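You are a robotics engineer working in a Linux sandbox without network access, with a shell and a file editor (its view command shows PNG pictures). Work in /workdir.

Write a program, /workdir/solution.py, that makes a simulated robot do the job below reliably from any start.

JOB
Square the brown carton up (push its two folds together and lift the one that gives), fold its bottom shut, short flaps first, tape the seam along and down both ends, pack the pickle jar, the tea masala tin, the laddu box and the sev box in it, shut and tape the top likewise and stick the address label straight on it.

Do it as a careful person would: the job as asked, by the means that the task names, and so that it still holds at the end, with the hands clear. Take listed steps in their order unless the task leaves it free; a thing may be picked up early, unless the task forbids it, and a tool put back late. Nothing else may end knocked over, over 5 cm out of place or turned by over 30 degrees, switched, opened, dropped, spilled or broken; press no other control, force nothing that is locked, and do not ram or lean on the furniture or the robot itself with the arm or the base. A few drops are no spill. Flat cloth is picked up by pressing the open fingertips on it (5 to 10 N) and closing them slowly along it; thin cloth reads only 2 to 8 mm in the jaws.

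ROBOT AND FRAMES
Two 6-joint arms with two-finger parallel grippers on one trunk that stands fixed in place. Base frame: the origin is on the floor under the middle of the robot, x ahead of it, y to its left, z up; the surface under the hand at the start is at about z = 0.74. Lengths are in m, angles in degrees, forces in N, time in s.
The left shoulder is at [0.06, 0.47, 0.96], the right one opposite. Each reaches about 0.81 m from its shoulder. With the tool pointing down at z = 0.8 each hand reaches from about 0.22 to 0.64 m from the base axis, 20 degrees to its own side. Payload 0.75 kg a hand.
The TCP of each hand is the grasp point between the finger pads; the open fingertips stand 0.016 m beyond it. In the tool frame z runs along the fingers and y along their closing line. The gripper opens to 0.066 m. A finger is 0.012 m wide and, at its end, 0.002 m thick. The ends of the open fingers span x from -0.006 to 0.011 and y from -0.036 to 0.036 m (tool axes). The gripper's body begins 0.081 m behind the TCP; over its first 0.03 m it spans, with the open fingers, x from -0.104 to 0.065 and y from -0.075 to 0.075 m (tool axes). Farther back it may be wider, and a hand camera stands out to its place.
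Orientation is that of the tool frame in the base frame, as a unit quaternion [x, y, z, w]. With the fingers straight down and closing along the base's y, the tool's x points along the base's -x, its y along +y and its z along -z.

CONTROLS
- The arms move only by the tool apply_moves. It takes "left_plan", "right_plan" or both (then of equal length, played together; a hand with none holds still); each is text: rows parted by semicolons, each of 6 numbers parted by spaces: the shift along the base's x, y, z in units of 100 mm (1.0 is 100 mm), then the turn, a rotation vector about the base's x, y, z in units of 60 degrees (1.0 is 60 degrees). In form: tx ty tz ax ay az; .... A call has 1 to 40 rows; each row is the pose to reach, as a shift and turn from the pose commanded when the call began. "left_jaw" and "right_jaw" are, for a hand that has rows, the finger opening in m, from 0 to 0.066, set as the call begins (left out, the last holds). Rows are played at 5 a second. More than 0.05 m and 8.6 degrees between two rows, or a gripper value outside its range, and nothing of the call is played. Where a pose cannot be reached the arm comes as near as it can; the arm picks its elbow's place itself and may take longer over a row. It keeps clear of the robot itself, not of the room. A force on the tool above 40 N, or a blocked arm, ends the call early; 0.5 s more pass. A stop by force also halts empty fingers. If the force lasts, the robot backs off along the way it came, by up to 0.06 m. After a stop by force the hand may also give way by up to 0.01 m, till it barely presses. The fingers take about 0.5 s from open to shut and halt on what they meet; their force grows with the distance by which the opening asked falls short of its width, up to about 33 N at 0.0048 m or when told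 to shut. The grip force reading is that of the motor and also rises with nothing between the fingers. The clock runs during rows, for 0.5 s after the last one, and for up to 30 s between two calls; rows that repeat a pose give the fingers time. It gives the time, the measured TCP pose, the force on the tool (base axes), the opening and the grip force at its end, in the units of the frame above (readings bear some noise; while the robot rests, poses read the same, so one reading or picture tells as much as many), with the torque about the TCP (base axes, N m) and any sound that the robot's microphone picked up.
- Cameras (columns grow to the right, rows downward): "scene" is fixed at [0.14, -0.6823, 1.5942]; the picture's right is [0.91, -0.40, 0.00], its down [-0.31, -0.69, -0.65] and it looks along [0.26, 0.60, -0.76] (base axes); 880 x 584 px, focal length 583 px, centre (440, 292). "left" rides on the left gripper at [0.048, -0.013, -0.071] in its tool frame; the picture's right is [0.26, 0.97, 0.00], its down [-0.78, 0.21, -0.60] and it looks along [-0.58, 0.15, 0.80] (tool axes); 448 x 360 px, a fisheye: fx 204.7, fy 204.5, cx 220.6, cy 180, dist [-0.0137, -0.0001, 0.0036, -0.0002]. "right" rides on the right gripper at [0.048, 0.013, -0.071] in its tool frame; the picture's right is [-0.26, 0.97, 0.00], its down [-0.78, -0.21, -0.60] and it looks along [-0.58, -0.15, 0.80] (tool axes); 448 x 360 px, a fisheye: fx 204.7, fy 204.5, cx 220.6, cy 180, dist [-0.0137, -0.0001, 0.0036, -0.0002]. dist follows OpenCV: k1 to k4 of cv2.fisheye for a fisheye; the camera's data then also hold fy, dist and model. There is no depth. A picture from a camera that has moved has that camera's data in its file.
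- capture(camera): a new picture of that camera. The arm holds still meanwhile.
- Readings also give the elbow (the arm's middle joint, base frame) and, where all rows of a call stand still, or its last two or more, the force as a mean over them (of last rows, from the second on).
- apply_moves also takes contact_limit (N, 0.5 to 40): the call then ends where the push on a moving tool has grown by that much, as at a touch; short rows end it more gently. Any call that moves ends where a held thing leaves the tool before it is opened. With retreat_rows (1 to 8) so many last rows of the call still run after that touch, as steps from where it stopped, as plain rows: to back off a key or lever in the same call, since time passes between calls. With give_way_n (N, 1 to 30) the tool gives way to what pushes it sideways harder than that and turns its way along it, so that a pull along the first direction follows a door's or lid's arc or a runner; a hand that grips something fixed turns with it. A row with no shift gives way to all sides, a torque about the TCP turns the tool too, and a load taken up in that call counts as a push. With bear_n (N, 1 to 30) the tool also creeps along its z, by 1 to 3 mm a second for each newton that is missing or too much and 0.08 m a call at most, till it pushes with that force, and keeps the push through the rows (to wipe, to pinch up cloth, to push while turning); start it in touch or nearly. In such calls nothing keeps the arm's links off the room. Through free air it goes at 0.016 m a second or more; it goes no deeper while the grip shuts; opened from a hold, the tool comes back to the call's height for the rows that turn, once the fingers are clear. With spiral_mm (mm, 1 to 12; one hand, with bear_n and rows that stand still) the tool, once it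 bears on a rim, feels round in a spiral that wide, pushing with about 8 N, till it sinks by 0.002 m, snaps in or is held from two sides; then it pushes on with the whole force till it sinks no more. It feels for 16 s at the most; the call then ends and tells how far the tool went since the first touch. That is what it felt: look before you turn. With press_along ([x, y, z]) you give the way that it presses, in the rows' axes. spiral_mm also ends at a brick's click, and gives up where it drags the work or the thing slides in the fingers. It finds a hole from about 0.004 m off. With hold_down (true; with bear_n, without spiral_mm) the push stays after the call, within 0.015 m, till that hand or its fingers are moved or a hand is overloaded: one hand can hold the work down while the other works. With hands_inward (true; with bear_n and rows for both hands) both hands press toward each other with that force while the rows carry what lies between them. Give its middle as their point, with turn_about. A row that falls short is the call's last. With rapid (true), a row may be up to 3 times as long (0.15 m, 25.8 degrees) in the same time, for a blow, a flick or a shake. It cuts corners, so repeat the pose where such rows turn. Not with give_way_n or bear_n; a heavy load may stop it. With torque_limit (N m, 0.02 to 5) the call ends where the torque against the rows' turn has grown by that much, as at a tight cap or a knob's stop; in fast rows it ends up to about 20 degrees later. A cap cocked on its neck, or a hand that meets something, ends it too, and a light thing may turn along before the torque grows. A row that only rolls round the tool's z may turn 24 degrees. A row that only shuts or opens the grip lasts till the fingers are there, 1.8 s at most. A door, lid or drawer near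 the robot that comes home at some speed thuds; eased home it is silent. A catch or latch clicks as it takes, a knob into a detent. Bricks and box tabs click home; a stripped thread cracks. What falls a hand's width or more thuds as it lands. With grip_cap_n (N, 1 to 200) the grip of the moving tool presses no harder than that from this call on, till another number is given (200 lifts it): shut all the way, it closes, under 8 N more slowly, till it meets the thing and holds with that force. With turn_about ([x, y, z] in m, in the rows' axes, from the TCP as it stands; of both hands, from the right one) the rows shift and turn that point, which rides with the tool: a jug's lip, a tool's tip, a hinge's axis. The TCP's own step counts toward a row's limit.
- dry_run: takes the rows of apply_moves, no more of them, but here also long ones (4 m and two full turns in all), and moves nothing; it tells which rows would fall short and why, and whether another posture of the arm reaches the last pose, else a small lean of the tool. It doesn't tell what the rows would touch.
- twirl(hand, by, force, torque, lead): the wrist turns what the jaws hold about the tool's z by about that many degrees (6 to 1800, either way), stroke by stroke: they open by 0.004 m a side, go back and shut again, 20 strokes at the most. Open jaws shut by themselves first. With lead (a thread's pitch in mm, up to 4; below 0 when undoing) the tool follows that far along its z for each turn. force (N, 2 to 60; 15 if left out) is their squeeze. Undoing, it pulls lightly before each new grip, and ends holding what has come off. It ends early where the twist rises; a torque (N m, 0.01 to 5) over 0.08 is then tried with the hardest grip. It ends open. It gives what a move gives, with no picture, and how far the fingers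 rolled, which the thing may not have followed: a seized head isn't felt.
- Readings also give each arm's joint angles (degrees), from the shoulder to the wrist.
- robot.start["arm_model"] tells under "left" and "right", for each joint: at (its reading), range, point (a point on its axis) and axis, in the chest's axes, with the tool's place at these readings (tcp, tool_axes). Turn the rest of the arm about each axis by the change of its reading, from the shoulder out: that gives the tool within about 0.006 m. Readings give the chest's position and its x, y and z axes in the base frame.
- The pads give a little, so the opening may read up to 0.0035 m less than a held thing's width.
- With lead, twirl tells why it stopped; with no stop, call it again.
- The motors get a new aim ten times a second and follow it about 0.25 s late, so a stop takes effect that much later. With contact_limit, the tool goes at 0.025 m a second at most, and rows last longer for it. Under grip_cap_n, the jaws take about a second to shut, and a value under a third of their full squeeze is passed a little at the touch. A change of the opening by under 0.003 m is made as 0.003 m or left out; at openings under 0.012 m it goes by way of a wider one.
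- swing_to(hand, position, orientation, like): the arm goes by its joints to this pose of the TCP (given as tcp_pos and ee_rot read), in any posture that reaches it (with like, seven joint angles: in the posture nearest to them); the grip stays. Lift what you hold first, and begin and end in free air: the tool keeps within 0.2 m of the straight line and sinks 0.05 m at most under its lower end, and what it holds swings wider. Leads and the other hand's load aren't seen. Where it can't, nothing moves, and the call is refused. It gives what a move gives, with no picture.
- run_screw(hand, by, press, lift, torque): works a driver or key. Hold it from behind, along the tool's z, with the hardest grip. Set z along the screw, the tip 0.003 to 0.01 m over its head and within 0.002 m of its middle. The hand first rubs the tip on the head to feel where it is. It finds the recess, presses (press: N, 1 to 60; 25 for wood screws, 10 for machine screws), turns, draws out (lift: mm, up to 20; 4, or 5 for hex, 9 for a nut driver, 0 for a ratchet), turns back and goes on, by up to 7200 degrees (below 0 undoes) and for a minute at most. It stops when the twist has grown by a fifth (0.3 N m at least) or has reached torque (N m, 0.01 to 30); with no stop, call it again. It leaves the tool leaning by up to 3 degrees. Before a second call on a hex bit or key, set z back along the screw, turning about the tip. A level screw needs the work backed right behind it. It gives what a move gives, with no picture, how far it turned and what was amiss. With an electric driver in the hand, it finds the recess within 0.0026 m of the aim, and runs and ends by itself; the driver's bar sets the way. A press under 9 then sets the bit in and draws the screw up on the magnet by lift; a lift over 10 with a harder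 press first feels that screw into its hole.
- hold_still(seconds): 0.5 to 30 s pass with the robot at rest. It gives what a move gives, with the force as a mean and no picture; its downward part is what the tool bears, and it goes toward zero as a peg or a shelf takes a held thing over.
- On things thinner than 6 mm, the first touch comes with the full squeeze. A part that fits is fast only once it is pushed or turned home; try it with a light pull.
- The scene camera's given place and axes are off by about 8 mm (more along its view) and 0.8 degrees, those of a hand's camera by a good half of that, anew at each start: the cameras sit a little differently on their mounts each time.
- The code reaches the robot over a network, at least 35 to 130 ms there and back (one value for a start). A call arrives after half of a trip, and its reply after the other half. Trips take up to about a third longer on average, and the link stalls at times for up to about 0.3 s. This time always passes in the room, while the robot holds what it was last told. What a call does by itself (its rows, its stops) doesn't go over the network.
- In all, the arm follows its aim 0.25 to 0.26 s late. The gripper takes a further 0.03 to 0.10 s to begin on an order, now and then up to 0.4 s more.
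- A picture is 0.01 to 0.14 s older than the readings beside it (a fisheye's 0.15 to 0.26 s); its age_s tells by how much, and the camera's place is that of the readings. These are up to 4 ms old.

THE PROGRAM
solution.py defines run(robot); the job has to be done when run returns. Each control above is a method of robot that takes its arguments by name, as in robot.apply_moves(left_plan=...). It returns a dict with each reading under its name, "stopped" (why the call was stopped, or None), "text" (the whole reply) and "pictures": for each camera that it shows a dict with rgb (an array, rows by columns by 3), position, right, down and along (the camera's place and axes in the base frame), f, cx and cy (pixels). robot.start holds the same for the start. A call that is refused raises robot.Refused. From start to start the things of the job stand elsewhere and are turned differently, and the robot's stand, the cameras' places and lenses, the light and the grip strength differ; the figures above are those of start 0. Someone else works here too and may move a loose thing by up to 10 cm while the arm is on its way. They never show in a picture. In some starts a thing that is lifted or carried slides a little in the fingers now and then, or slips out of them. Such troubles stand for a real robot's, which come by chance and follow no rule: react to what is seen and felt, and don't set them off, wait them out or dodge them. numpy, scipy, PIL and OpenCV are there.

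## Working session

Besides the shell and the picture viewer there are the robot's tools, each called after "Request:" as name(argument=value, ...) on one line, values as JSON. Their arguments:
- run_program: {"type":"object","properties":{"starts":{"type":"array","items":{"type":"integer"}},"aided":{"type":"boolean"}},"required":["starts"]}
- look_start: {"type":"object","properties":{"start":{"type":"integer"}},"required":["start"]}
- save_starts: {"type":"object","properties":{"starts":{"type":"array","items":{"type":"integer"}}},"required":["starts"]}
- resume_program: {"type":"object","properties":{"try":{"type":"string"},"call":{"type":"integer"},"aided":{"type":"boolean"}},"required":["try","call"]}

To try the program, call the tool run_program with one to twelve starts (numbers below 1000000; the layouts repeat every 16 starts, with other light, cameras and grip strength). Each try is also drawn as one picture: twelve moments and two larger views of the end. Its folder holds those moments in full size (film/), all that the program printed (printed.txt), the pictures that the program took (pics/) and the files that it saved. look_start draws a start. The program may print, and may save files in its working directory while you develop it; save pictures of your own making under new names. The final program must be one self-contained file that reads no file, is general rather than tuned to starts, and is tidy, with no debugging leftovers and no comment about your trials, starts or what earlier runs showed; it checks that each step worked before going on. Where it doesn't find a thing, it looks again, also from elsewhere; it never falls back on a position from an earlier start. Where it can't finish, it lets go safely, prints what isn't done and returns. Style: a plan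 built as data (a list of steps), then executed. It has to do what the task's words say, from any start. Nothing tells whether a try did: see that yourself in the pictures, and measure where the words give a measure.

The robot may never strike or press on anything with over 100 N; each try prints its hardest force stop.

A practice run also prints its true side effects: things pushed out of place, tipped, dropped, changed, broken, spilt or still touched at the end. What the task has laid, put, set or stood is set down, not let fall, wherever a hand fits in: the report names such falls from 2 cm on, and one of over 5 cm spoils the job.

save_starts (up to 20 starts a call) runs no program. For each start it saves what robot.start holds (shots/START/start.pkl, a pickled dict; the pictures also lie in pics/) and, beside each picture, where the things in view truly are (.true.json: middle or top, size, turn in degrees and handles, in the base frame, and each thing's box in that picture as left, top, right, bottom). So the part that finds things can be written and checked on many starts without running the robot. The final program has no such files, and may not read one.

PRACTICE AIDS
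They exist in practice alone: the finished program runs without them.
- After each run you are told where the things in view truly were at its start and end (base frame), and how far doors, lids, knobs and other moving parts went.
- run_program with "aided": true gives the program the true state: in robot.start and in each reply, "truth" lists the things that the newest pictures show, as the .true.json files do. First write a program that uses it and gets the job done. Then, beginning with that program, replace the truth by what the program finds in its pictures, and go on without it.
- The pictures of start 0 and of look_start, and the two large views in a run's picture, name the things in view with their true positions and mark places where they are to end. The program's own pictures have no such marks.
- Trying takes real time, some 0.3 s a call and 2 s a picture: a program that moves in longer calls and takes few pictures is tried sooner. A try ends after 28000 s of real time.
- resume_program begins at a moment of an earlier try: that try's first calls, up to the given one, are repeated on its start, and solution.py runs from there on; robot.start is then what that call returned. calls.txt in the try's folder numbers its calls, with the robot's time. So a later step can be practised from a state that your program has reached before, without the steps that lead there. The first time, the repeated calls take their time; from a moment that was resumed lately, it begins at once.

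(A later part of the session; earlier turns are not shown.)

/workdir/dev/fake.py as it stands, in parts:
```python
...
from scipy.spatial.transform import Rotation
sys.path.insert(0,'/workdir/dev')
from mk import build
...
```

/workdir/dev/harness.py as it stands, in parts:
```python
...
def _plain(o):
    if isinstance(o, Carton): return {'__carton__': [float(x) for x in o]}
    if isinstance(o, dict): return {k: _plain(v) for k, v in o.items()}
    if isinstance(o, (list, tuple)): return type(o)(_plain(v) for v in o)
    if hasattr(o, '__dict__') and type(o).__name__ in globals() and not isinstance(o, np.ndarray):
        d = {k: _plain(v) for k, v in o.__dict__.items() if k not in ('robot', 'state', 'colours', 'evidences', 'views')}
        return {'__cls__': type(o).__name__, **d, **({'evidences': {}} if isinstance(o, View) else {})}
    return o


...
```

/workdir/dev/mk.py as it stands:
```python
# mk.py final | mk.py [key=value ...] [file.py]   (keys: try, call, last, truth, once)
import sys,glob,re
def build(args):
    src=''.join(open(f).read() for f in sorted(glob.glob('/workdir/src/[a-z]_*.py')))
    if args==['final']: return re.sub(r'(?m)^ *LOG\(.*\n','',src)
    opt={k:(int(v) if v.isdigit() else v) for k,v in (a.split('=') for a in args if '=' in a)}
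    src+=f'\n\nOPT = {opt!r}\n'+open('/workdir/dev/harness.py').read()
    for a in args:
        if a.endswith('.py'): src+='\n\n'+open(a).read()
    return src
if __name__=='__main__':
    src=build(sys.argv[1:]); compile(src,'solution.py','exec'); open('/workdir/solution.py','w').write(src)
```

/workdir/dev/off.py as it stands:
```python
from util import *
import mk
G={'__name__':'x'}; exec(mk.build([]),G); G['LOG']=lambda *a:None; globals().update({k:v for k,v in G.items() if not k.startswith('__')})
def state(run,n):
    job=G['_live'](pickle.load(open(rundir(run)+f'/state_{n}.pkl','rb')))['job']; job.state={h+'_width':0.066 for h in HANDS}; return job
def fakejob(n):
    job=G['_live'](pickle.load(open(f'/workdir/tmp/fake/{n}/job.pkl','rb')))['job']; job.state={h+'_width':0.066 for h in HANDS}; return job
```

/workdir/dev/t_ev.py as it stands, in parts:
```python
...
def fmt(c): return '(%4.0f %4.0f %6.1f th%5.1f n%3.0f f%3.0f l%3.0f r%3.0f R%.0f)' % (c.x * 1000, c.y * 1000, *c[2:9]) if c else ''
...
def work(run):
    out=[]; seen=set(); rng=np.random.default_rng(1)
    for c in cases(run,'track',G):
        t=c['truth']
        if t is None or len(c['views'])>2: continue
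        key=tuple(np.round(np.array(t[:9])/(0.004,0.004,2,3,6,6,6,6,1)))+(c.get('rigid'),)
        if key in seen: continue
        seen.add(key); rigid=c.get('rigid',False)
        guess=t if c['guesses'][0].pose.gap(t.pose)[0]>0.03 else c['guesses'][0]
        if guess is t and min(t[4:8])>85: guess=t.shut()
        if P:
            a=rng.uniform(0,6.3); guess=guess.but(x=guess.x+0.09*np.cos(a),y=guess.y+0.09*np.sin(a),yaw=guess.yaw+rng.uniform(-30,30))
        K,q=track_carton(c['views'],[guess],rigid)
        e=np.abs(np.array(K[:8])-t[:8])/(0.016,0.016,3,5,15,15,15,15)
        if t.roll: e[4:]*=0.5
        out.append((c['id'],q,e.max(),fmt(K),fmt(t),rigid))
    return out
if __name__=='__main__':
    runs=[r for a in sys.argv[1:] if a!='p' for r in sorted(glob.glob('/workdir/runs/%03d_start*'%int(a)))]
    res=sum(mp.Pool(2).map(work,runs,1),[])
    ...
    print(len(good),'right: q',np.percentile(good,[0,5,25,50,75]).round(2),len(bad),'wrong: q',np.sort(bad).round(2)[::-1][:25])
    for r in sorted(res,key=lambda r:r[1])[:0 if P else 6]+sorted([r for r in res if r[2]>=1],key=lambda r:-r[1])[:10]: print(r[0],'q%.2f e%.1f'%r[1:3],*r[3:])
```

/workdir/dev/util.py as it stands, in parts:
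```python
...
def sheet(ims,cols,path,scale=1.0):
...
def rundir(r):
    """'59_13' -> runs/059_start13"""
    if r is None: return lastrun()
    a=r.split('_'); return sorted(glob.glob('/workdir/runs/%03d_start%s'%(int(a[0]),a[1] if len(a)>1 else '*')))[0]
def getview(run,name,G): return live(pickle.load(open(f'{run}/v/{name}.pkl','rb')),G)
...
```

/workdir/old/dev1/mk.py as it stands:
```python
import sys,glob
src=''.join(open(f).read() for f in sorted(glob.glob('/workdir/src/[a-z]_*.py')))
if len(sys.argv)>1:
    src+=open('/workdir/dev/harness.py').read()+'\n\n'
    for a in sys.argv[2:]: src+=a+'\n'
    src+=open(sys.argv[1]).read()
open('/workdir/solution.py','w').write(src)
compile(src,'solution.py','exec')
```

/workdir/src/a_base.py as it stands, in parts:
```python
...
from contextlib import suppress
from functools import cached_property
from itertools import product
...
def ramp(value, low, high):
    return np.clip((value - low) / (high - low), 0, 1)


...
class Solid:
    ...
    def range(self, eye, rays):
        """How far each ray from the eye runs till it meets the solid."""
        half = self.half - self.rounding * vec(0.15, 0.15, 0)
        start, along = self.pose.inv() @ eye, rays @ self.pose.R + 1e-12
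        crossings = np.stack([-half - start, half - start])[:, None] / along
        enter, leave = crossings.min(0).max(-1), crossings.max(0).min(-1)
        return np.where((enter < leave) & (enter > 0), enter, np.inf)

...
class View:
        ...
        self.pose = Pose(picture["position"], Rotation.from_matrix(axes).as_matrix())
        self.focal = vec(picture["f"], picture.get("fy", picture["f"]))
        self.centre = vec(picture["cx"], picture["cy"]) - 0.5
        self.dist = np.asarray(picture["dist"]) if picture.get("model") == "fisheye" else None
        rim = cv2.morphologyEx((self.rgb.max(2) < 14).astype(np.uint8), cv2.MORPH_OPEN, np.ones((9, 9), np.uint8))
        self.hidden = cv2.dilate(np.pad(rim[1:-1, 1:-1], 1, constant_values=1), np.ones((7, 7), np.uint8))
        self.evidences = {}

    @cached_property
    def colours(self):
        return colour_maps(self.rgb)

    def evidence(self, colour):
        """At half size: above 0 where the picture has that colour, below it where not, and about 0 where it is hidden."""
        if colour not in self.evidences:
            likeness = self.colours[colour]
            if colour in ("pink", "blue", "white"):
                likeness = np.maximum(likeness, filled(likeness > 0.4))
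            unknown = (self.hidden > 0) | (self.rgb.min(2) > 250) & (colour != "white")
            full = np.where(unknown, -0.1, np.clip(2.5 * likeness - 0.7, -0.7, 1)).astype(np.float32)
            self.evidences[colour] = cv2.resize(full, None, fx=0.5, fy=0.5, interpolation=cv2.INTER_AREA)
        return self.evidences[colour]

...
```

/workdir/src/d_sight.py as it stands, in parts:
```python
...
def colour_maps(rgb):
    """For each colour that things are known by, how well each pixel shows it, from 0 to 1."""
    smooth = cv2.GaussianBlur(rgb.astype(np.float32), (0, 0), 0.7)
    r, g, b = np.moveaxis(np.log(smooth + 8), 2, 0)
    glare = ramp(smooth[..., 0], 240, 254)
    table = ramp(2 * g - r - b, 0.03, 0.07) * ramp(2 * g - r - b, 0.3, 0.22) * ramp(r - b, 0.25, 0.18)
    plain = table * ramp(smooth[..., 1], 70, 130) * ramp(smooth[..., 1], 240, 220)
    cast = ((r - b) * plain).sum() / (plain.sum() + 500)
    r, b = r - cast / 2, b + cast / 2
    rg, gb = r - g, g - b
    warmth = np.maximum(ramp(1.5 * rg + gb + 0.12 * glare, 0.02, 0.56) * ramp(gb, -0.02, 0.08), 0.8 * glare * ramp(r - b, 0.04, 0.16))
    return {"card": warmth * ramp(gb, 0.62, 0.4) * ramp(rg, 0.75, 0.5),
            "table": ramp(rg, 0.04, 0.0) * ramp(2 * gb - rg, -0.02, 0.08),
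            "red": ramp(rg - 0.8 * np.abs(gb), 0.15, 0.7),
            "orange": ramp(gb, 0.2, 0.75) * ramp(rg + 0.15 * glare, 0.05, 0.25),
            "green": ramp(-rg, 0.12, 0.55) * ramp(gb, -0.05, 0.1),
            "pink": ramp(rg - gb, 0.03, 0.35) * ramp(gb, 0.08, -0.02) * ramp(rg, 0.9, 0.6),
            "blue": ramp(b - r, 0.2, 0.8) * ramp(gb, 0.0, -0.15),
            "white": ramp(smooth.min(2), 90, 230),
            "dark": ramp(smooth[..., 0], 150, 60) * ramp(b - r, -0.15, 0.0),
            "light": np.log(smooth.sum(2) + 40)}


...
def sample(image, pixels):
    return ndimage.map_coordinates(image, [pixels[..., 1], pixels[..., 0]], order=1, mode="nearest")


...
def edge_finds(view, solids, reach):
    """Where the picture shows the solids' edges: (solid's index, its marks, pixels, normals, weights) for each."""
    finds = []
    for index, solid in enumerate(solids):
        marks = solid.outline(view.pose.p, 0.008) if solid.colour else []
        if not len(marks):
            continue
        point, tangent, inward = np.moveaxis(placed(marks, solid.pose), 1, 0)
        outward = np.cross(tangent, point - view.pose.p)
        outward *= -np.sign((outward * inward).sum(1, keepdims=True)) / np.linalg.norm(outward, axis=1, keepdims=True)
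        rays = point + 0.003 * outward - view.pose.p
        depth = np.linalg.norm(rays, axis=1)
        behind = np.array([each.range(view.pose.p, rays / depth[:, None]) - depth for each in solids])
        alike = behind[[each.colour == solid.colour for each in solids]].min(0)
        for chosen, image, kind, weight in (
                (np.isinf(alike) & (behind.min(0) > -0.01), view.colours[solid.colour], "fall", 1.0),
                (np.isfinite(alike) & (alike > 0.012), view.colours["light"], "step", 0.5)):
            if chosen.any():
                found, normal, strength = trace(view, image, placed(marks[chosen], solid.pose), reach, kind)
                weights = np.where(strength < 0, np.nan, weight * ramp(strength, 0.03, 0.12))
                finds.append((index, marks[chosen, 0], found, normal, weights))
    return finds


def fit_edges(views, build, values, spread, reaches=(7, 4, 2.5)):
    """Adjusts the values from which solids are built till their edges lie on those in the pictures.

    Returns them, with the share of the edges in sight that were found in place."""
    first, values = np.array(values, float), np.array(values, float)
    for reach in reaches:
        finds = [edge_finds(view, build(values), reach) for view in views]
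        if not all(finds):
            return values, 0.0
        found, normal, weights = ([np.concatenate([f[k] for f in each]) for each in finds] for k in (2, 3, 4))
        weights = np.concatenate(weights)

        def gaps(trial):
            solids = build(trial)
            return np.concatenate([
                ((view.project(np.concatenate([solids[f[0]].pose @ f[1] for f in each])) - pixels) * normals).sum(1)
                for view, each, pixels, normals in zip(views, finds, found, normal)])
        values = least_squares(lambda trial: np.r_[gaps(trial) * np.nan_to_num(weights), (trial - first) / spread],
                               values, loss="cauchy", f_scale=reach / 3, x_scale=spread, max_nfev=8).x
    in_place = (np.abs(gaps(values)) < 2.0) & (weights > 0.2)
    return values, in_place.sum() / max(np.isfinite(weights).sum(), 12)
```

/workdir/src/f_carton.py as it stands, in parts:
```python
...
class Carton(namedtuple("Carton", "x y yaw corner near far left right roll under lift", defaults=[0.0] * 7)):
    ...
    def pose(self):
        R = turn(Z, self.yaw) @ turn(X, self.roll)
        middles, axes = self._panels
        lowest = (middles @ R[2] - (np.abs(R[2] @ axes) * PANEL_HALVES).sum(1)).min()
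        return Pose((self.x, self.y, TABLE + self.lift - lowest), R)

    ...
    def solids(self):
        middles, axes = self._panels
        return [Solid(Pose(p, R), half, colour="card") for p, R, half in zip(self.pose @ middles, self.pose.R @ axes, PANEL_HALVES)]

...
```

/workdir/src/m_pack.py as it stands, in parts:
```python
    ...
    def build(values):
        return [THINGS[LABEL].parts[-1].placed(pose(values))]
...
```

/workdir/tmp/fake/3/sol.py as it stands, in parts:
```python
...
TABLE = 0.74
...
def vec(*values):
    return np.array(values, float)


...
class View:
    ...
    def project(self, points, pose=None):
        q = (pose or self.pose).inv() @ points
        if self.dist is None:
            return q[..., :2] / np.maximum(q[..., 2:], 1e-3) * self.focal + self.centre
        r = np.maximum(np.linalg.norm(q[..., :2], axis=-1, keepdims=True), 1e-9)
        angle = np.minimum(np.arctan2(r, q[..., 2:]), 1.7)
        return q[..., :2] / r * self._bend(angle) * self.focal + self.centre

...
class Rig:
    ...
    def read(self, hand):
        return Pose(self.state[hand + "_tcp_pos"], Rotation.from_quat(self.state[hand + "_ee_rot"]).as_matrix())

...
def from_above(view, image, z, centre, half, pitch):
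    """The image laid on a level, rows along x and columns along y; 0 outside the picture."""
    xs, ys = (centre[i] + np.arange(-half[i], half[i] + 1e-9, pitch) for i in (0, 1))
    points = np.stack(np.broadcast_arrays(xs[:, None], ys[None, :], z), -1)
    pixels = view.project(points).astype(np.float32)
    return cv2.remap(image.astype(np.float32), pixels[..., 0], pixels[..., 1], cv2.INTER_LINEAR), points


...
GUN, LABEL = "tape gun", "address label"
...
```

View /workdir/tmp/a.png

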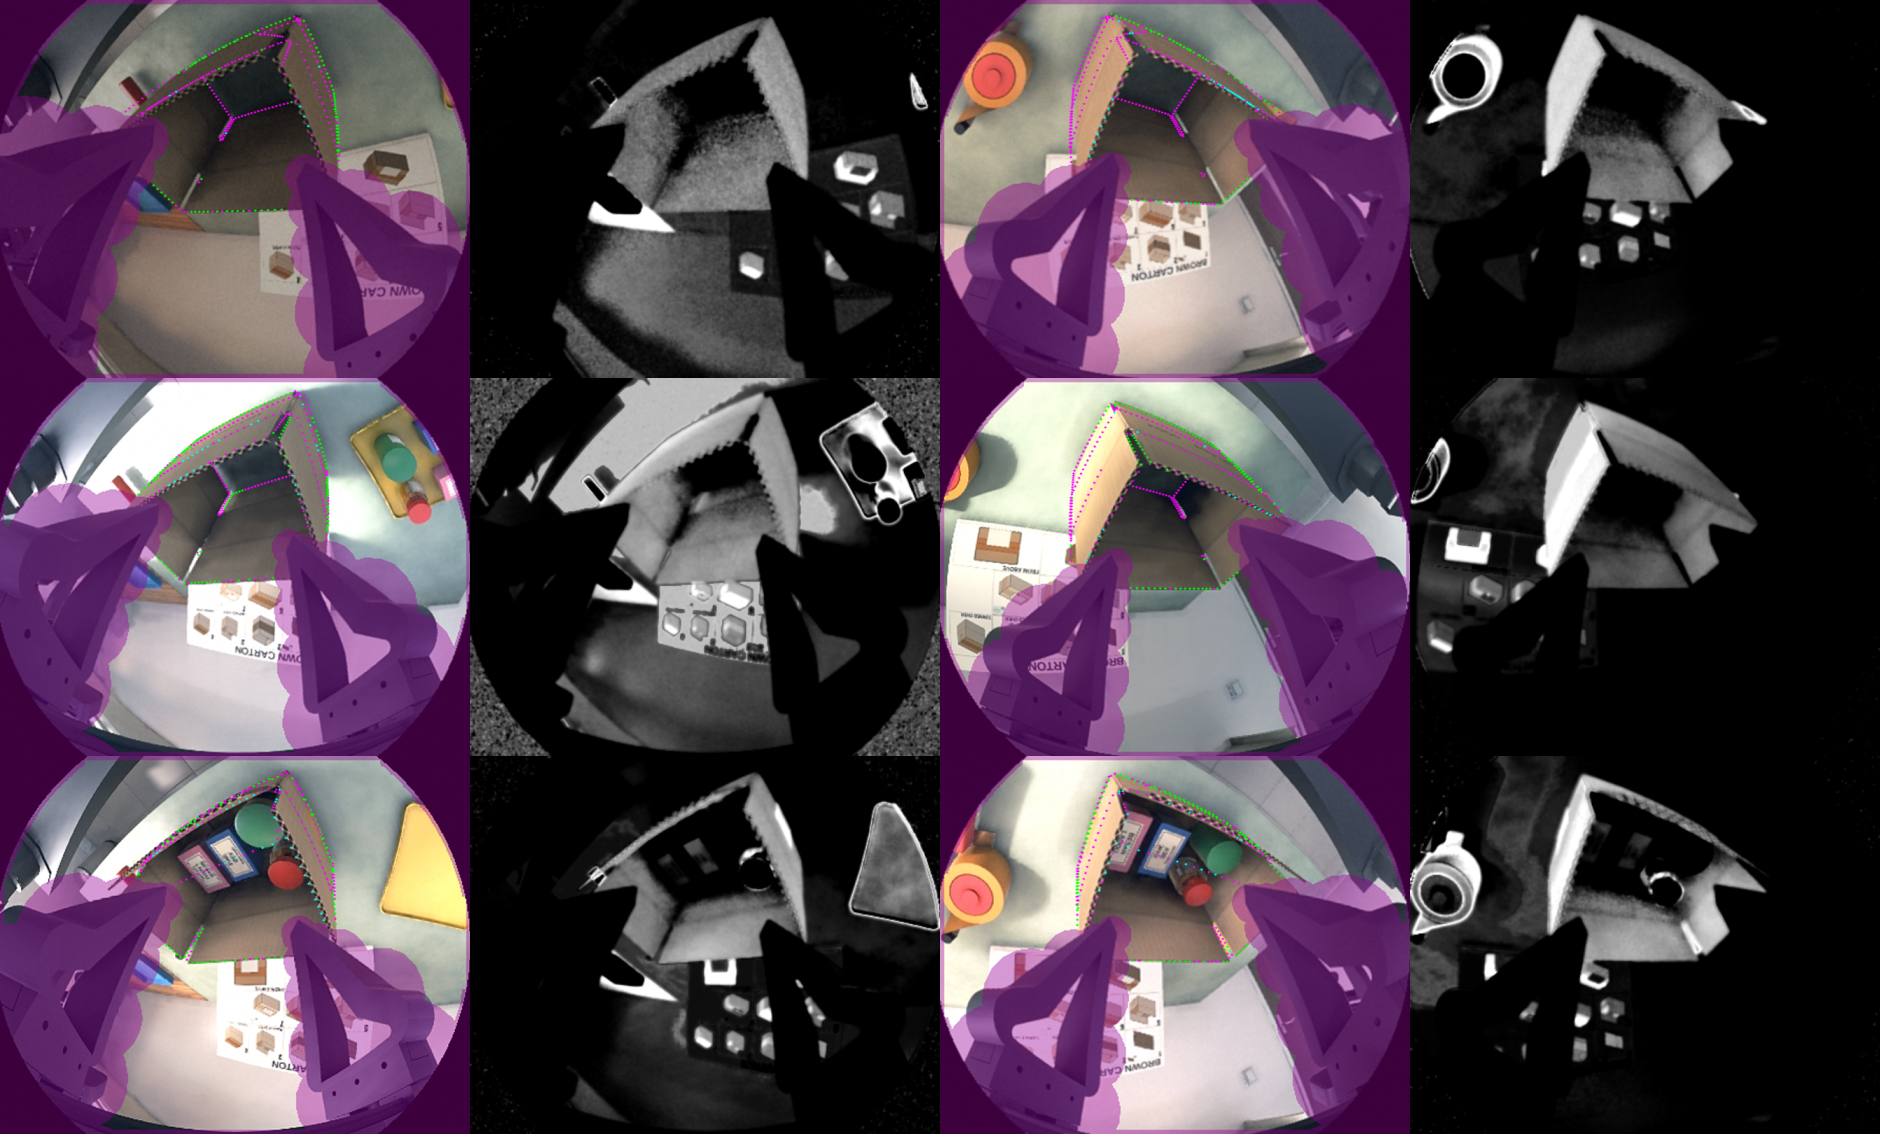

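```bash
cd /workdir/dev; cat > /tmp/e.py <<'EOF'
import sys; sys.path.insert(0,'/workdir/dev'); from ed import sub
sub('d_sight.py','''    cast = ((r - b) * plain).sum() / (plain.sum() + 500)
''','''    cast = ((r - b) * plain).sum() / (plain.sum() + 500) * ramp(smooth[..., 2], 252, 225)
''')
sub('d_sight.py','''        behind = np.array([each.range(view.pose.p, rays / depth[:, None]) - depth for each in solids])
        alike = behind[[each.colour == solid.colour for each in solids]].min(0)
''','''        rays /= depth[:, None]
        behind = np.array([each.range(view.pose.p, rays) - depth for each in solids])
        alike = behind[[each.colour == solid.colour for each in solids]].min(0)
        steepness = np.abs(rays @ solid.pose.R[:, solid.half.argmin()]) + 1e-6
''')
sub('d_sight.py','(np.isfinite(alike) & (alike > 0.012), view','(np.isfinite(alike) & (alike * steepness > 0.01), view')
sub('d_sight.py','''                weights = np.where(strength < 0, np.nan, weight * ramp(strength, 0.03, 0.12))
''','''                unknown = (strength < 0) | (sample(view.murk, found) > 0.5) & (solid.colour == "card")
                weights = np.where(unknown, np.nan, weight * ramp(strength, 0.03, 0.12))
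''')
sub('d_sight.py','''    first, values = np.array(values, float), np.array(values, float)
    for reach in reaches:
        finds = [edge_finds(view, build(values), reach) for view in views]
        if not all(finds):
            return values, 0.0
''','''    count, views = len(values), [copy(view) for view in views]
    centres = np.array([view.centre for view in views])
    first, spread = np.r_[values, centres.ravel()], np.r_[spread, np.full(centres.size, 0.4 if len(views) > 1 else 0.01)]

    def arrange(trial):
        """Shifts each picture a little, as the cameras don't quite agree, and builds the solids."""
        for view, centre in zip(views, trial[count:].reshape(-1, 2)):
            view.centre = centre
        return build(trial[:count])
    values = first
    for reach in reaches:
        finds = [edge_finds(view, arrange(values), reach) for view in views]
        if not all(finds):
            return values[:count], 0.0
''')
sub('d_sight.py','''            solids = build(trial)
            return np.concatenate([''','''            solids = arrange(trial)
            return np.concatenate([''')
sub('d_sight.py','return values, in_place.sum()','return values[:count], in_place.sum()')
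sub('a_base.py','from functools import','from copy import copy\nfrom functools import')
sub('a_base.py','''    def evidence(self, colour):''','''    @cached_property
    def murk(self):
        """Where the picture is too dark to tell card from anything else."""
        level = cv2.dilate(cv2.blur(self.rgb.max(2), (3, 3)), np.ones((7, 7), np.uint8))
        return (level < 0.4 * np.percentile(level[self.hidden == 0], 60)).astype(np.float32)

    def evidence(self, colour):''')
sub('./harness.py',"'colours', 'evidences'","'colours', 'murk', 'evidences'")
EOF
python3 /tmp/e.py; python3 t_ev.py 76 73 75 68 69 70; python3 t_ev.py p 76 73 75 68 69 70
```

```text
96 right: q [0.49 0.56 0.6  0.65 0.69] 8 wrong: q [0.69 0.61 0.61 0.61 0.59 0.46 0.44 0.44]
073_1/0313 q0.44 e1.9 ( 381    9  -89.3 th 90.4 n 16 f  2 l-43 r-49 R0) ( 378    1  -89.8 th 90.0 n-12 f  2 l-44 r-47 R0) False
076_4/0130 q0.44 e1.2 ( 393   14  -89.6 th 91.2 n-17 f  8 l  1 r -2 R0) ( 388    9  -89.2 th 90.9 n  0 f  0 l  1 r -1 R0) False
076_2/0149 q0.46 e1.1 ( 441   54  -64.8 th  0.8 n  9 f-32 l -0 r -0 R90) ( 448   55  -64.2 th  2.0 n  0 f  0 l  0 r  0 R90) False
076_13/0080 q0.49 e0.2 ( 391  -84  -74.8 th  1.7 n  0 f  0 l  0 r  0 R90) ( 388  -82  -75.2 th  2.0 n  0 f  0 l  0 r -0 R90) False
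076_9/0103 q0.53 e0.9 ( 417  -14  -61.0 th 85.1 n  2 f-28 l  2 r -0 R90) ( 411  -15  -61.4 th 84.3 n  0 f  0 l  0 r  0 R90) False
076_14/0109 q0.54 e0.2 ( 417  -43 -102.5 th  7.3 n  4 f  0 l  2 r  4 R90) ( 415  -47 -102.8 th  7.2 n  0 f -0 l -0 r  4 R90) True
076_2/0152 q0.69 e1.0 ( 448   58  -64.5 th  1.0 n  4 f-31 l  1 r -0 R90) ( 448   55  -64.1 th  2.0 n  4 f  0 l  0 r  0 R90) True
076_5/0161 q0.61 e1.1 ( 382  -71  -31.8 th 89.6 n 51 f 57 l 71 r 86 R0) ( 379  -70  -32.7 th 89.6 n 53 f 52 l 87 r 87 R0) False
076_9/0206 q0.61 e1.0 ( 465  -82  -13.7 th 88.0 n 50 f 51 l 73 r 84 R0) ( 456  -73  -14.2 th 88.4 n 51 f 52 l 88 r 88 R0) False
076_2/0130 q0.61 e1.1 ( 439   63  -63.8 th  0.8 n  9 f-32 l -0 r -0 R90) ( 442   62  -63.0 th  2.0 n  9 f  0 l  0 r -0 R90) True
076_5/0365 q0.59 e2.1 ( 380  -15  -88.2 th 90.5 n 21 f  1 l -3 r -3 R0) ( 376  -13  -88.4 th 90.4 n-10 f -3 l -4 r -2 R0) False
076_2/0149 q0.46 e1.1 ( 441   54  -64.8 th  0.8 n  9 f-32 l -0 r -0 R90) ( 448   55  -64.2 th  2.0 n  0 f  0 l  0 r  0 R90) False
076_4/0130 q0.44 e1.2 ( 393   14  -89.6 th 91.2 n-17 f  8 l  1 r -2 R0) ( 388    9  -89.2 th 90.9 n  0 f  0 l  1 r -1 R0) False
073_1/0313 q0.44 e1.9 ( 381    9  -89.3 th 90.4 n 16 f  2 l-43 r-49 R0) ( 378    1  -89.8 th 90.0 n-12 f  2 l-44 r-47 R0) False
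91 right: q [0.31 0.56 0.61 0.64 0.68] 13 wrong: q [0.66 0.66 0.6  0.59 0.57 0.45 0.18 0.12 0.11 0.11 0.1  0.07 0.06]
076_5/0114 q0.66 e2.8 ( 384  -73  -32.4 th 87.3 n -4 f -0 l 33 r 74 R0) ( 377  -71  -33.3 th 87.6 n -2 f -2 l 75 r 74 R0) False
076_2/0130 q0.66 e1.1 ( 443   66  -63.7 th  0.8 n  9 f-32 l -0 r -0 R90) ( 442   62  -63.0 th  2.0 n  9 f  0 l  0 r -0 R90) True
076_2/0152 q0.60 e1.0 ( 445   54  -64.9 th  1.0 n  4 f-31 l  1 r -0 R90) ( 448   55  -64.1 th  2.0 n  4 f  0 l  0 r  0 R90) True
076_5/0365 q0.59 e2.4 ( 380  -15  -88.1 th 90.7 n 25 f  1 l -3 r -4 R0) ( 376  -13  -88.4 th 90.4 n-10 f -3 l -4 r -2 R0) False
076_2/0149 q0.57 e1.1 ( 441   53  -64.7 th  0.7 n  9 f-32 l -0 r -0 R90) ( 448   55  -64.2 th  2.0 n  0 f  0 l  0 r  0 R90) False
076_4/0130 q0.45 e1.2 ( 394   14  -89.5 th 91.0 n-18 f  8 l  1 r -2 R0) ( 388    9  -89.2 th 90.9 n  0 f  0 l  1 r -1 R0) False
076_5/0358 q0.18 e8.9 ( 460   45  -62.0 th 63.5 n-24 f 45 l-74 r-39 R0) ( 376  -13  -88.7 th 90.4 n-10 f -3 l-44 r-46 R0) False
073_1/0295 q0.12 e12.8 ( 466   -7  -51.5 th 90.0 n-44 f-42 l-43 r-45 R0) ( 378    1  -89.8 th 90.0 n-44 f-42 l-44 r-47 R0) True
073_1/0320 q0.11 e10.4 ( 525  -10 -121.1 th104.6 n-37 f 43 l 74 r-14 R0) ( 378    2  -89.8 th 90.0 n-12 f  2 l -3 r -0 R0) False
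073_1/0276 q0.11 e10.5 ( 373    3  -58.4 th109.6 n-72 f-31 l-40 r -9 R0) ( 379    1  -89.8 th 90.0 n-44 f-42 l-44 r-47 R0) False
```

```bash
cd /workdir/dev; cat > /tmp/e.py <<'EOF'
import sys; sys.path.insert(0,'/workdir/dev'); from ed import sub
sub('./t_ev.py',"fmt(K),fmt(t),rigid))","fmt(K),fmt(t),rigid,np.array(K[:8])-t[:8]))")
sub('./t_ev.py',"*r[3:])","*r[3:6])")
sub('./t_ev.py',"    for r in sorted(res,key","""    D=[]
    for run in {r[0][:-5] for r in res}:
        d=np.array([r[6] for r in res if r[0][:-5]==run and r[2]<1]).reshape(-1,8)
        if len(d)>2: d[:,:2]-=np.median(d[:,:2],0); D.append(d)
    print('rms',(np.sqrt((np.concatenate(D)**2).mean(0))*[1000,1000,1,1,1,1,1,1]).round(2))
    if 'v' in sys.argv:
      for r in sorted(res,key""")
sub('./t_ev.py',"if a!='p'","if a not in 'pv'")
EOF
python3 /tmp/e.py; for sp in 0.4 0.1 0.01; do sed -i "s/np.full(centres.size, [0-9.]* if/np.full(centres.size, $sp if/" ../src/d_sight.py; python3 t_ev.py 76 73 75 68 69 70; done; sed -i 's/np.abs(gaps(values)) < 2.0/np.abs(gaps(values)) < 3.0/; s/reaches=(7, 4, 2.5)/reaches=(7, 4, 3.5)/' ../src/d_sight.py;  python3 t_ev.py 76 73 75 68 69 70;  python3 t_ev.py p 76 73 75 68 69 70
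```

```text
96 right: q [0.49 0.56 0.6  0.65 0.69] 8 wrong: q [0.69 0.61 0.61 0.61 0.59 0.46 0.44 0.44]
rms [1.85 1.27 0.58 0.52 2.65 4.54 1.78 1.95]
98 right: q [0.44 0.54 0.6  0.65 0.68] 6 wrong: q [0.58 0.53 0.53 0.53 0.45 0.39]
rms [1.6  1.08 0.56 0.52 2.61 4.53 2.58 2.14]
96 right: q [0.39 0.44 0.52 0.57 0.62] 8 wrong: q [0.57 0.55 0.54 0.53 0.45 0.44 0.39 0.34]
rms [0.88 0.96 0.57 0.69 2.61 4.48 2.46 2.4 ]
96 right: q [0.57 0.59 0.68 0.72 0.77] 8 wrong: q [0.68 0.68 0.67 0.61 0.6  0.59 0.48 0.46]
rms [0.87 0.94 0.56 0.67 2.62 4.47 2.46 2.43]
91 right: q [0.55 0.59 0.67 0.71 0.77] 13 wrong: q [0.72 0.69 0.67 0.65 0.63 0.48 0.22 0.17 0.15 0.15 0.12 0.11 0.06]
rms [0.9  1.07 0.58 0.66 2.6  3.47 2.87 2.9 ]
```

```bash
cd /workdir/dev; cat > /tmp/e.py <<'EOF'
import sys,re; sys.path.insert(0,'/workdir/dev'); from ed import sub
s=open('/workdir/src/d_sight.py').read()
a=s.index('    count, views = len(values)'); b=s.index('        found, normal, weights = (')
s=s[:a]+'''    first, values = np.array(values, float), np.array(values, float)
    for reach in (7, 4, 3.5):
        finds = [edge_finds(view, build(values), reach) for view in views]
        if not all(finds):
            return values, 0.0
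'''+s[b:]
s=s.replace('solids = arrange(trial)','solids = build(trial)').replace('return values[:count], in_place','return values, in_place').replace(', reaches=(7, 4, 3.5)','')
open('/workdir/src/d_sight.py','w').write(s)
sub('a_base.py','from copy import copy\n','')
EOF
python3 /tmp/e.py; grep -n "reaches" ../src/*.py; cat t_find.py; grep -h "find \[" ../runs/076_start{3,13}/log.txt | grep label | head -30
```

```text
# t_find.py run[/n,n] ...: re-run find_thing on kept cases, draw overlays
from off import *
ims=[]
for a in sys.argv[1:]:
    r,_,ns=a.partition('/')
    for c in cases(rundir(r),'find',G):
        if ns and int(c['id'][-4:]) not in map(int,ns.split(',')): continue
        P,q=G['_find'](c['views'],c['name'],c['near'],c.get('reach',0.12)); t=c['truth']
        print(c['id'],c['name'],(P.p*1000).round(),round(heading(P.R[:,0]),1),'q%.2f'%q, '' if t is None else ('err',((P.p-t.p)*1000).round()[:2],round(wrap(heading(P.R[:,0])-heading(t.R[:,0]),180),1)))
        for v in c['views']:
            im=overlay(v,parts_at(c['name'],P),2,G=G); m=((v.project(P.p)*2).astype(int)).clip((200,160),(696,560)); ims.append(im[m[1]-160:m[1]+160,m[0]-200:m[0]+200])
sheet(ims,4 if len(ims)>6 else 3,'/workdir/tmp/a.png')
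  find [40] address label [ 411. -491.] 46.9 q0.08 0.8s err [18.  4.] 46.9
  find [42] address label [ 398. -476.] -6.6 q0.14 0.2s err [ 5. 19.] -6.6
  find [46] address label [ 409. -488.] 37.3 q0.06 0.9s err [16.  7.] 37.3
  find [48] address label [ 337. -492.] 62.9 q0.05 0.2s err [-56.   3.] 62.9
  find [52] address label [ 415. -488.] 33.8 q0.15 0.8s err [22.  7.] 33.8
  find [54] address label [ 403. -471.] -4.2 q0.24 0.4s err [10. 24.] -4.2
  find [58] address label [ 415. -490.] 43.2 q0.09 1.0s err [22.  5.] 43.2
  find [74] address label [ 408. -488.] 39.7 q0.09 0.8s err [15.  7.] 39.7
  find [76] address label [ 385. -466.] -9.3 q0.09 0.2s err [-8. 29.] -9.3
  find [80] address label [ 413. -492.] 53.9 q0.12 0.9s err [20.  3.] 53.9
  find [82] address label [ 403. -497.] 0.7 q0.52 0.2s err [10. -2.] 0.7
  find [54] address label [ 414. -484.] 58.6 q0.11 0.7s err [12. 11.] 62.6
  find [56] address label [ 406. -493.] -4.8 q0.30 0.2s err [4. 2.] -0.8
  find [60] address label [ 407. -486.] 49.1 q0.09 1.6s err [5. 9.] 53.1
  find [62] address label [ 333. -482.] 61.2 q0.11 0.3s err [-69.  13.] 65.2
  find [66] address label [ 408. -486.] 49.7 q0.09 1.2s err [6. 9.] 53.7
  find [68] address label [ 405. -493.] -3.9 q0.34 0.2s err [3. 2.] 0.1
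  find [72] address label [ 406. -485.] 51.9 q0.09 0.9s err [ 4. 10.] 55.9
  find [88] address label [ 410. -487.] 50.0 q0.08 0.9s err [8. 8.] 54.0
  find [90] address label [ 407. -488.] -10.0 q0.26 0.2s err [5. 7.] -6.0
  find [94] address label [ 407. -486.] 48.0 q0.12 0.9s err [5. 9.] 52.0
  find [96] address label [ 333. -482.] 61.9 q0.09 0.2s err [-69.  13.] 65.9
  find [100] address label [ 406. -485.] 49.7 q0.07 0.9s err [ 4. 10.] 53.7
  find [102] address label [ 405. -481.] -10.5 q0.12 0.2s err [ 3. 14.] -6.5
  find [106] address label [ 409. -486.] 49.6 q0.10 0.8s err [7. 9.] 53.6
  find [122] address label [ 412. -485.] 63.6 q0.09 0.7s err [10. 10.] 67.6
  find [124] address label [ 406. -494.] -3.4 q0.43 0.2s err [4. 1.] 0.6
```

```bash
cd /workdir/dev; python3 t_find.py 76_3/42,46,48,82 76_13/56,62,90,102 76_14/44,42,40
```

```text
076_3/0042 address label [ 397. -476.  820.] -8.4 q0.21 ('err', array([ 4., 19.]), np.float64(-8.4))
076_3/0046 address label [ 410. -488.  815.] 37.1 q0.15 ('err', array([17.,  7.]), np.float64(37.1))
076_3/0048 address label [ 341. -488.  815.] 59.5 q0.06 ('err', array([-52.,   7.]), np.float64(59.5))
076_3/0082 address label [ 403. -497.  811.] 0.7 q0.66 ('err', array([10., -2.]), np.float64(0.7))
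076_13/0056 address label [ 406. -494.  812.] -3.5 q0.57 ('err', array([4., 1.]), np.float64(0.5))
076_13/0062 address label [ 332. -483.  815.] 62.0 q0.21 ('err', array([-70.,  12.]), np.float64(66.0))
076_13/0090 address label [ 407. -490.  814.] -8.5 q0.38 ('err', array([5., 5.]), np.float64(-4.5))
076_13/0102 address label [ 405. -480.  820.] -10.6 q0.22 ('err', array([ 3., 15.]), np.float64(-6.6))
076_14/0042 address label [ 403. -422.  809.] 87.1 q0.43 ('err', array([ 29., -20.]), np.float64(-89.9))
076_14/0042 tape gun [ 681. -251.  770.] 8.1 q0.75 ('err', array([13.,  9.]), np.float64(1.1))
076_14/0044 address label [ 377. -397.  814.] -3.2 q0.59 ('err', array([3., 5.]), np.float64(-0.2))
```

View /workdir/tmp/a.png

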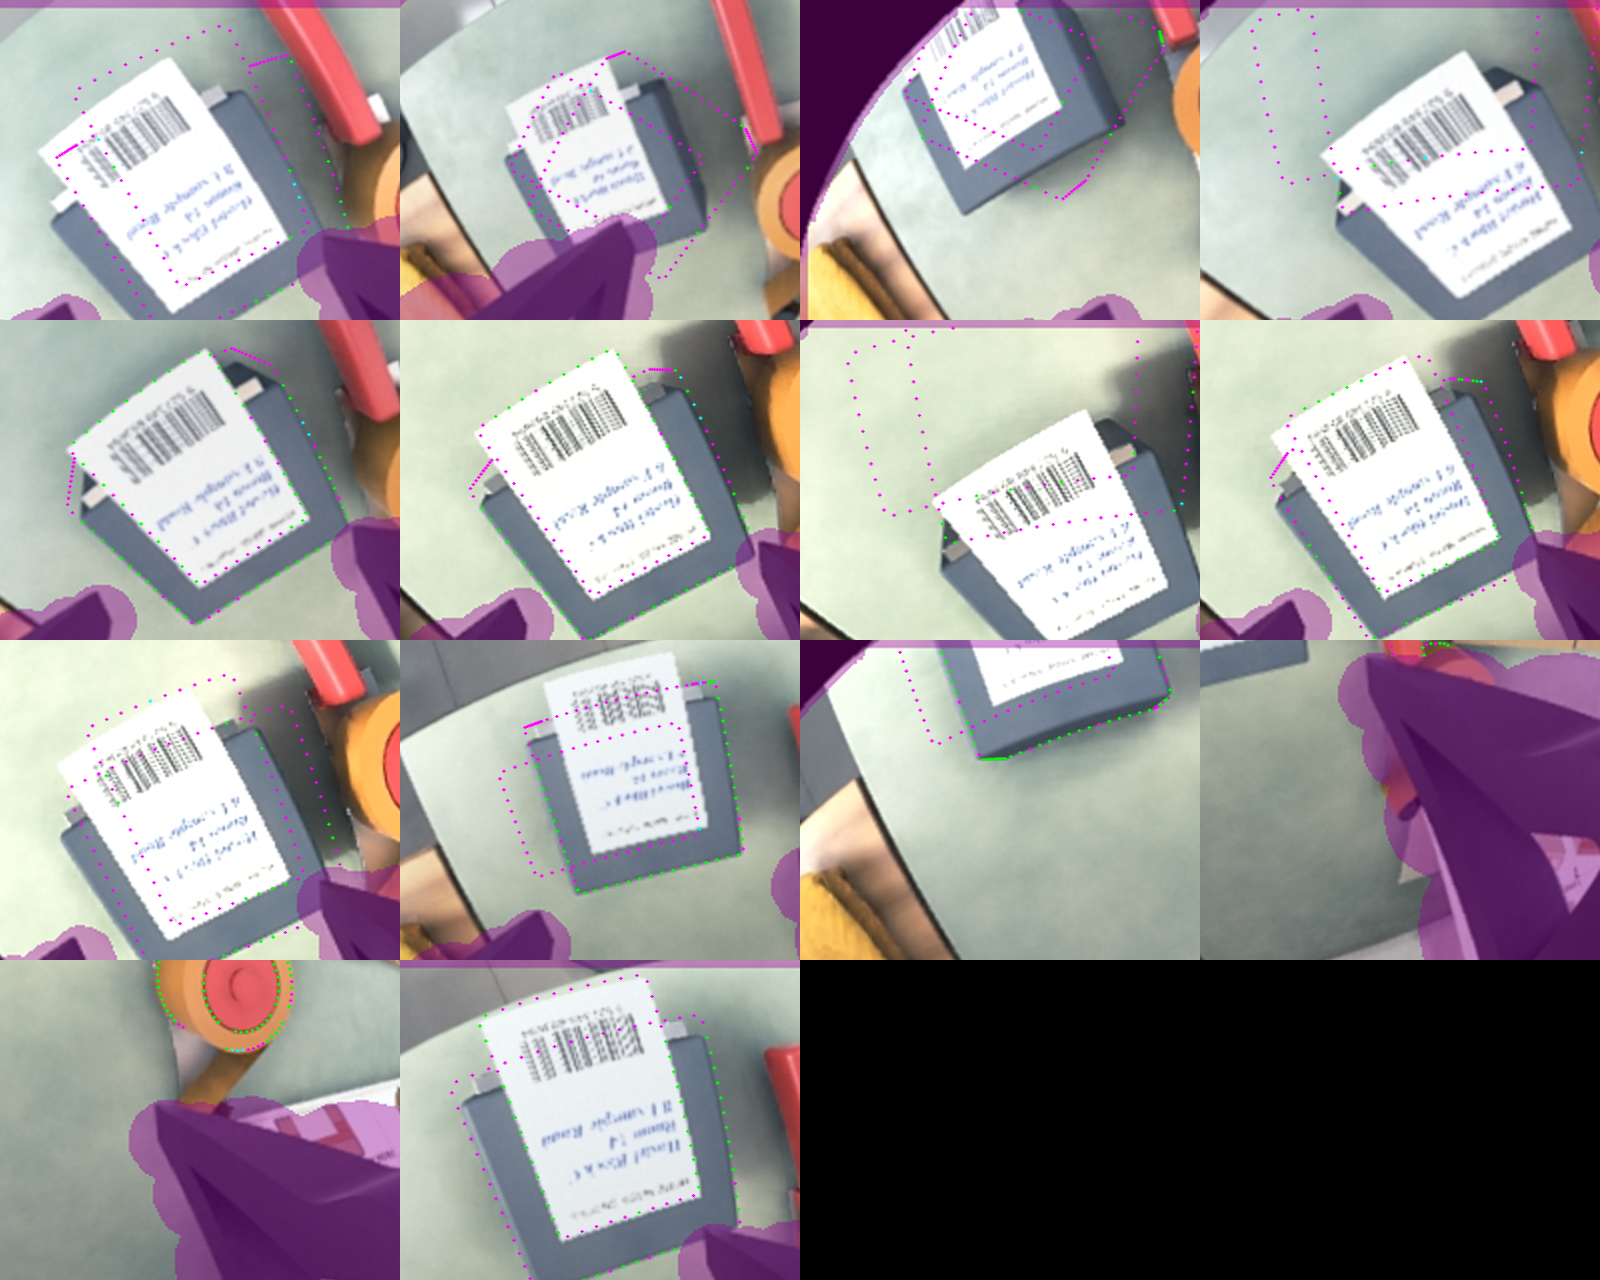

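```bash
cd /workdir/dev; python3 - <<'EOF'
from off import *
v=getview(rundir('76_14'),'0044_right',G)
for t in v.truth:
    if 'label' in t['name']: print(t)
ims=[]
for r,n in (('76_14',44),('76_3',82),('76_13',56),('76_4',40),('76_9',40),('76_5',42),('76_2',50),('76_0',38)):
    v=getview(rundir(r),'%04d_right'%n,G); t=G['true_thing'](v.truth,LABEL)
    if t is None: print(r,'none'); continue
    im,pts=from_above(v,v.rgb,TABLE+0.075,t.p[:2]+(0.015,0),(0.1,0.09),0.0005); ims.append(im.astype(np.uint8))
    def col(p): 
        c=cv2.blur(v.rgb,(3,3)); u=v.project(t@vec(*p)).round().astype(int).clip(0,(447,359)); return c[u[1],u[0]]
    print(r,'label',col((0.0,0.03,0)),'feeder',col((0.02,0.05,0)),col((0.02,-0.05,0)),'table',col((0,-0.1,-0.075)),col((-0.1,0,-0.075)))
sheet(ims,4,'/workdir/tmp/a.png')
EOF
```

```text
{'name': 'address label', 'centre': [0.374, -0.402, 0.815], 'size': [0.076, 0.114, 0.0], 'yaw': -93.0, 'tilt': 0, 'foot_top_z': [0.814, 0.816]}
{'name': 'label feeder', 'centre': [0.4, -0.404, 0.777], 'size': [0.12, 0.118, 0.075], 'yaw': -93.0, 'tilt': 0, 'foot_top_z': [0.74, 0.815]}
76_14 label [234 239 241] feeder [102 114 131] [113 125 141] table [206 215 200] [160 157 153]
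76_3 label [239 240 240] feeder [ 99 110 128] [104 114 132] table [185 198 188] [173 189 180]
76_13 label [255 255 254] feeder [107 120 135] [108 121 135] table [223 233 209] [223 233 208]
76_4 label [255 255 255] feeder [249 249 251] [134 140 157] table [254 252 231] [252 251 253]
76_9 label [249 248 245] feeder [101 107 121] [117 122 135] table [197 197 181] [168 177 159]
76_5 label [236 238 248] feeder [124 131 153] [128 134 156] table [241 240 222] [255 255 255]
76_2 label [246 250 254] feeder [ 98 114 135] [ 96 112 135] table [176 195 187] [202 224 218]
76_0 label [242 235 232] feeder [ 87  93 103] [ 87  93 101] table [ 87  96 103] [151 159 144]
```

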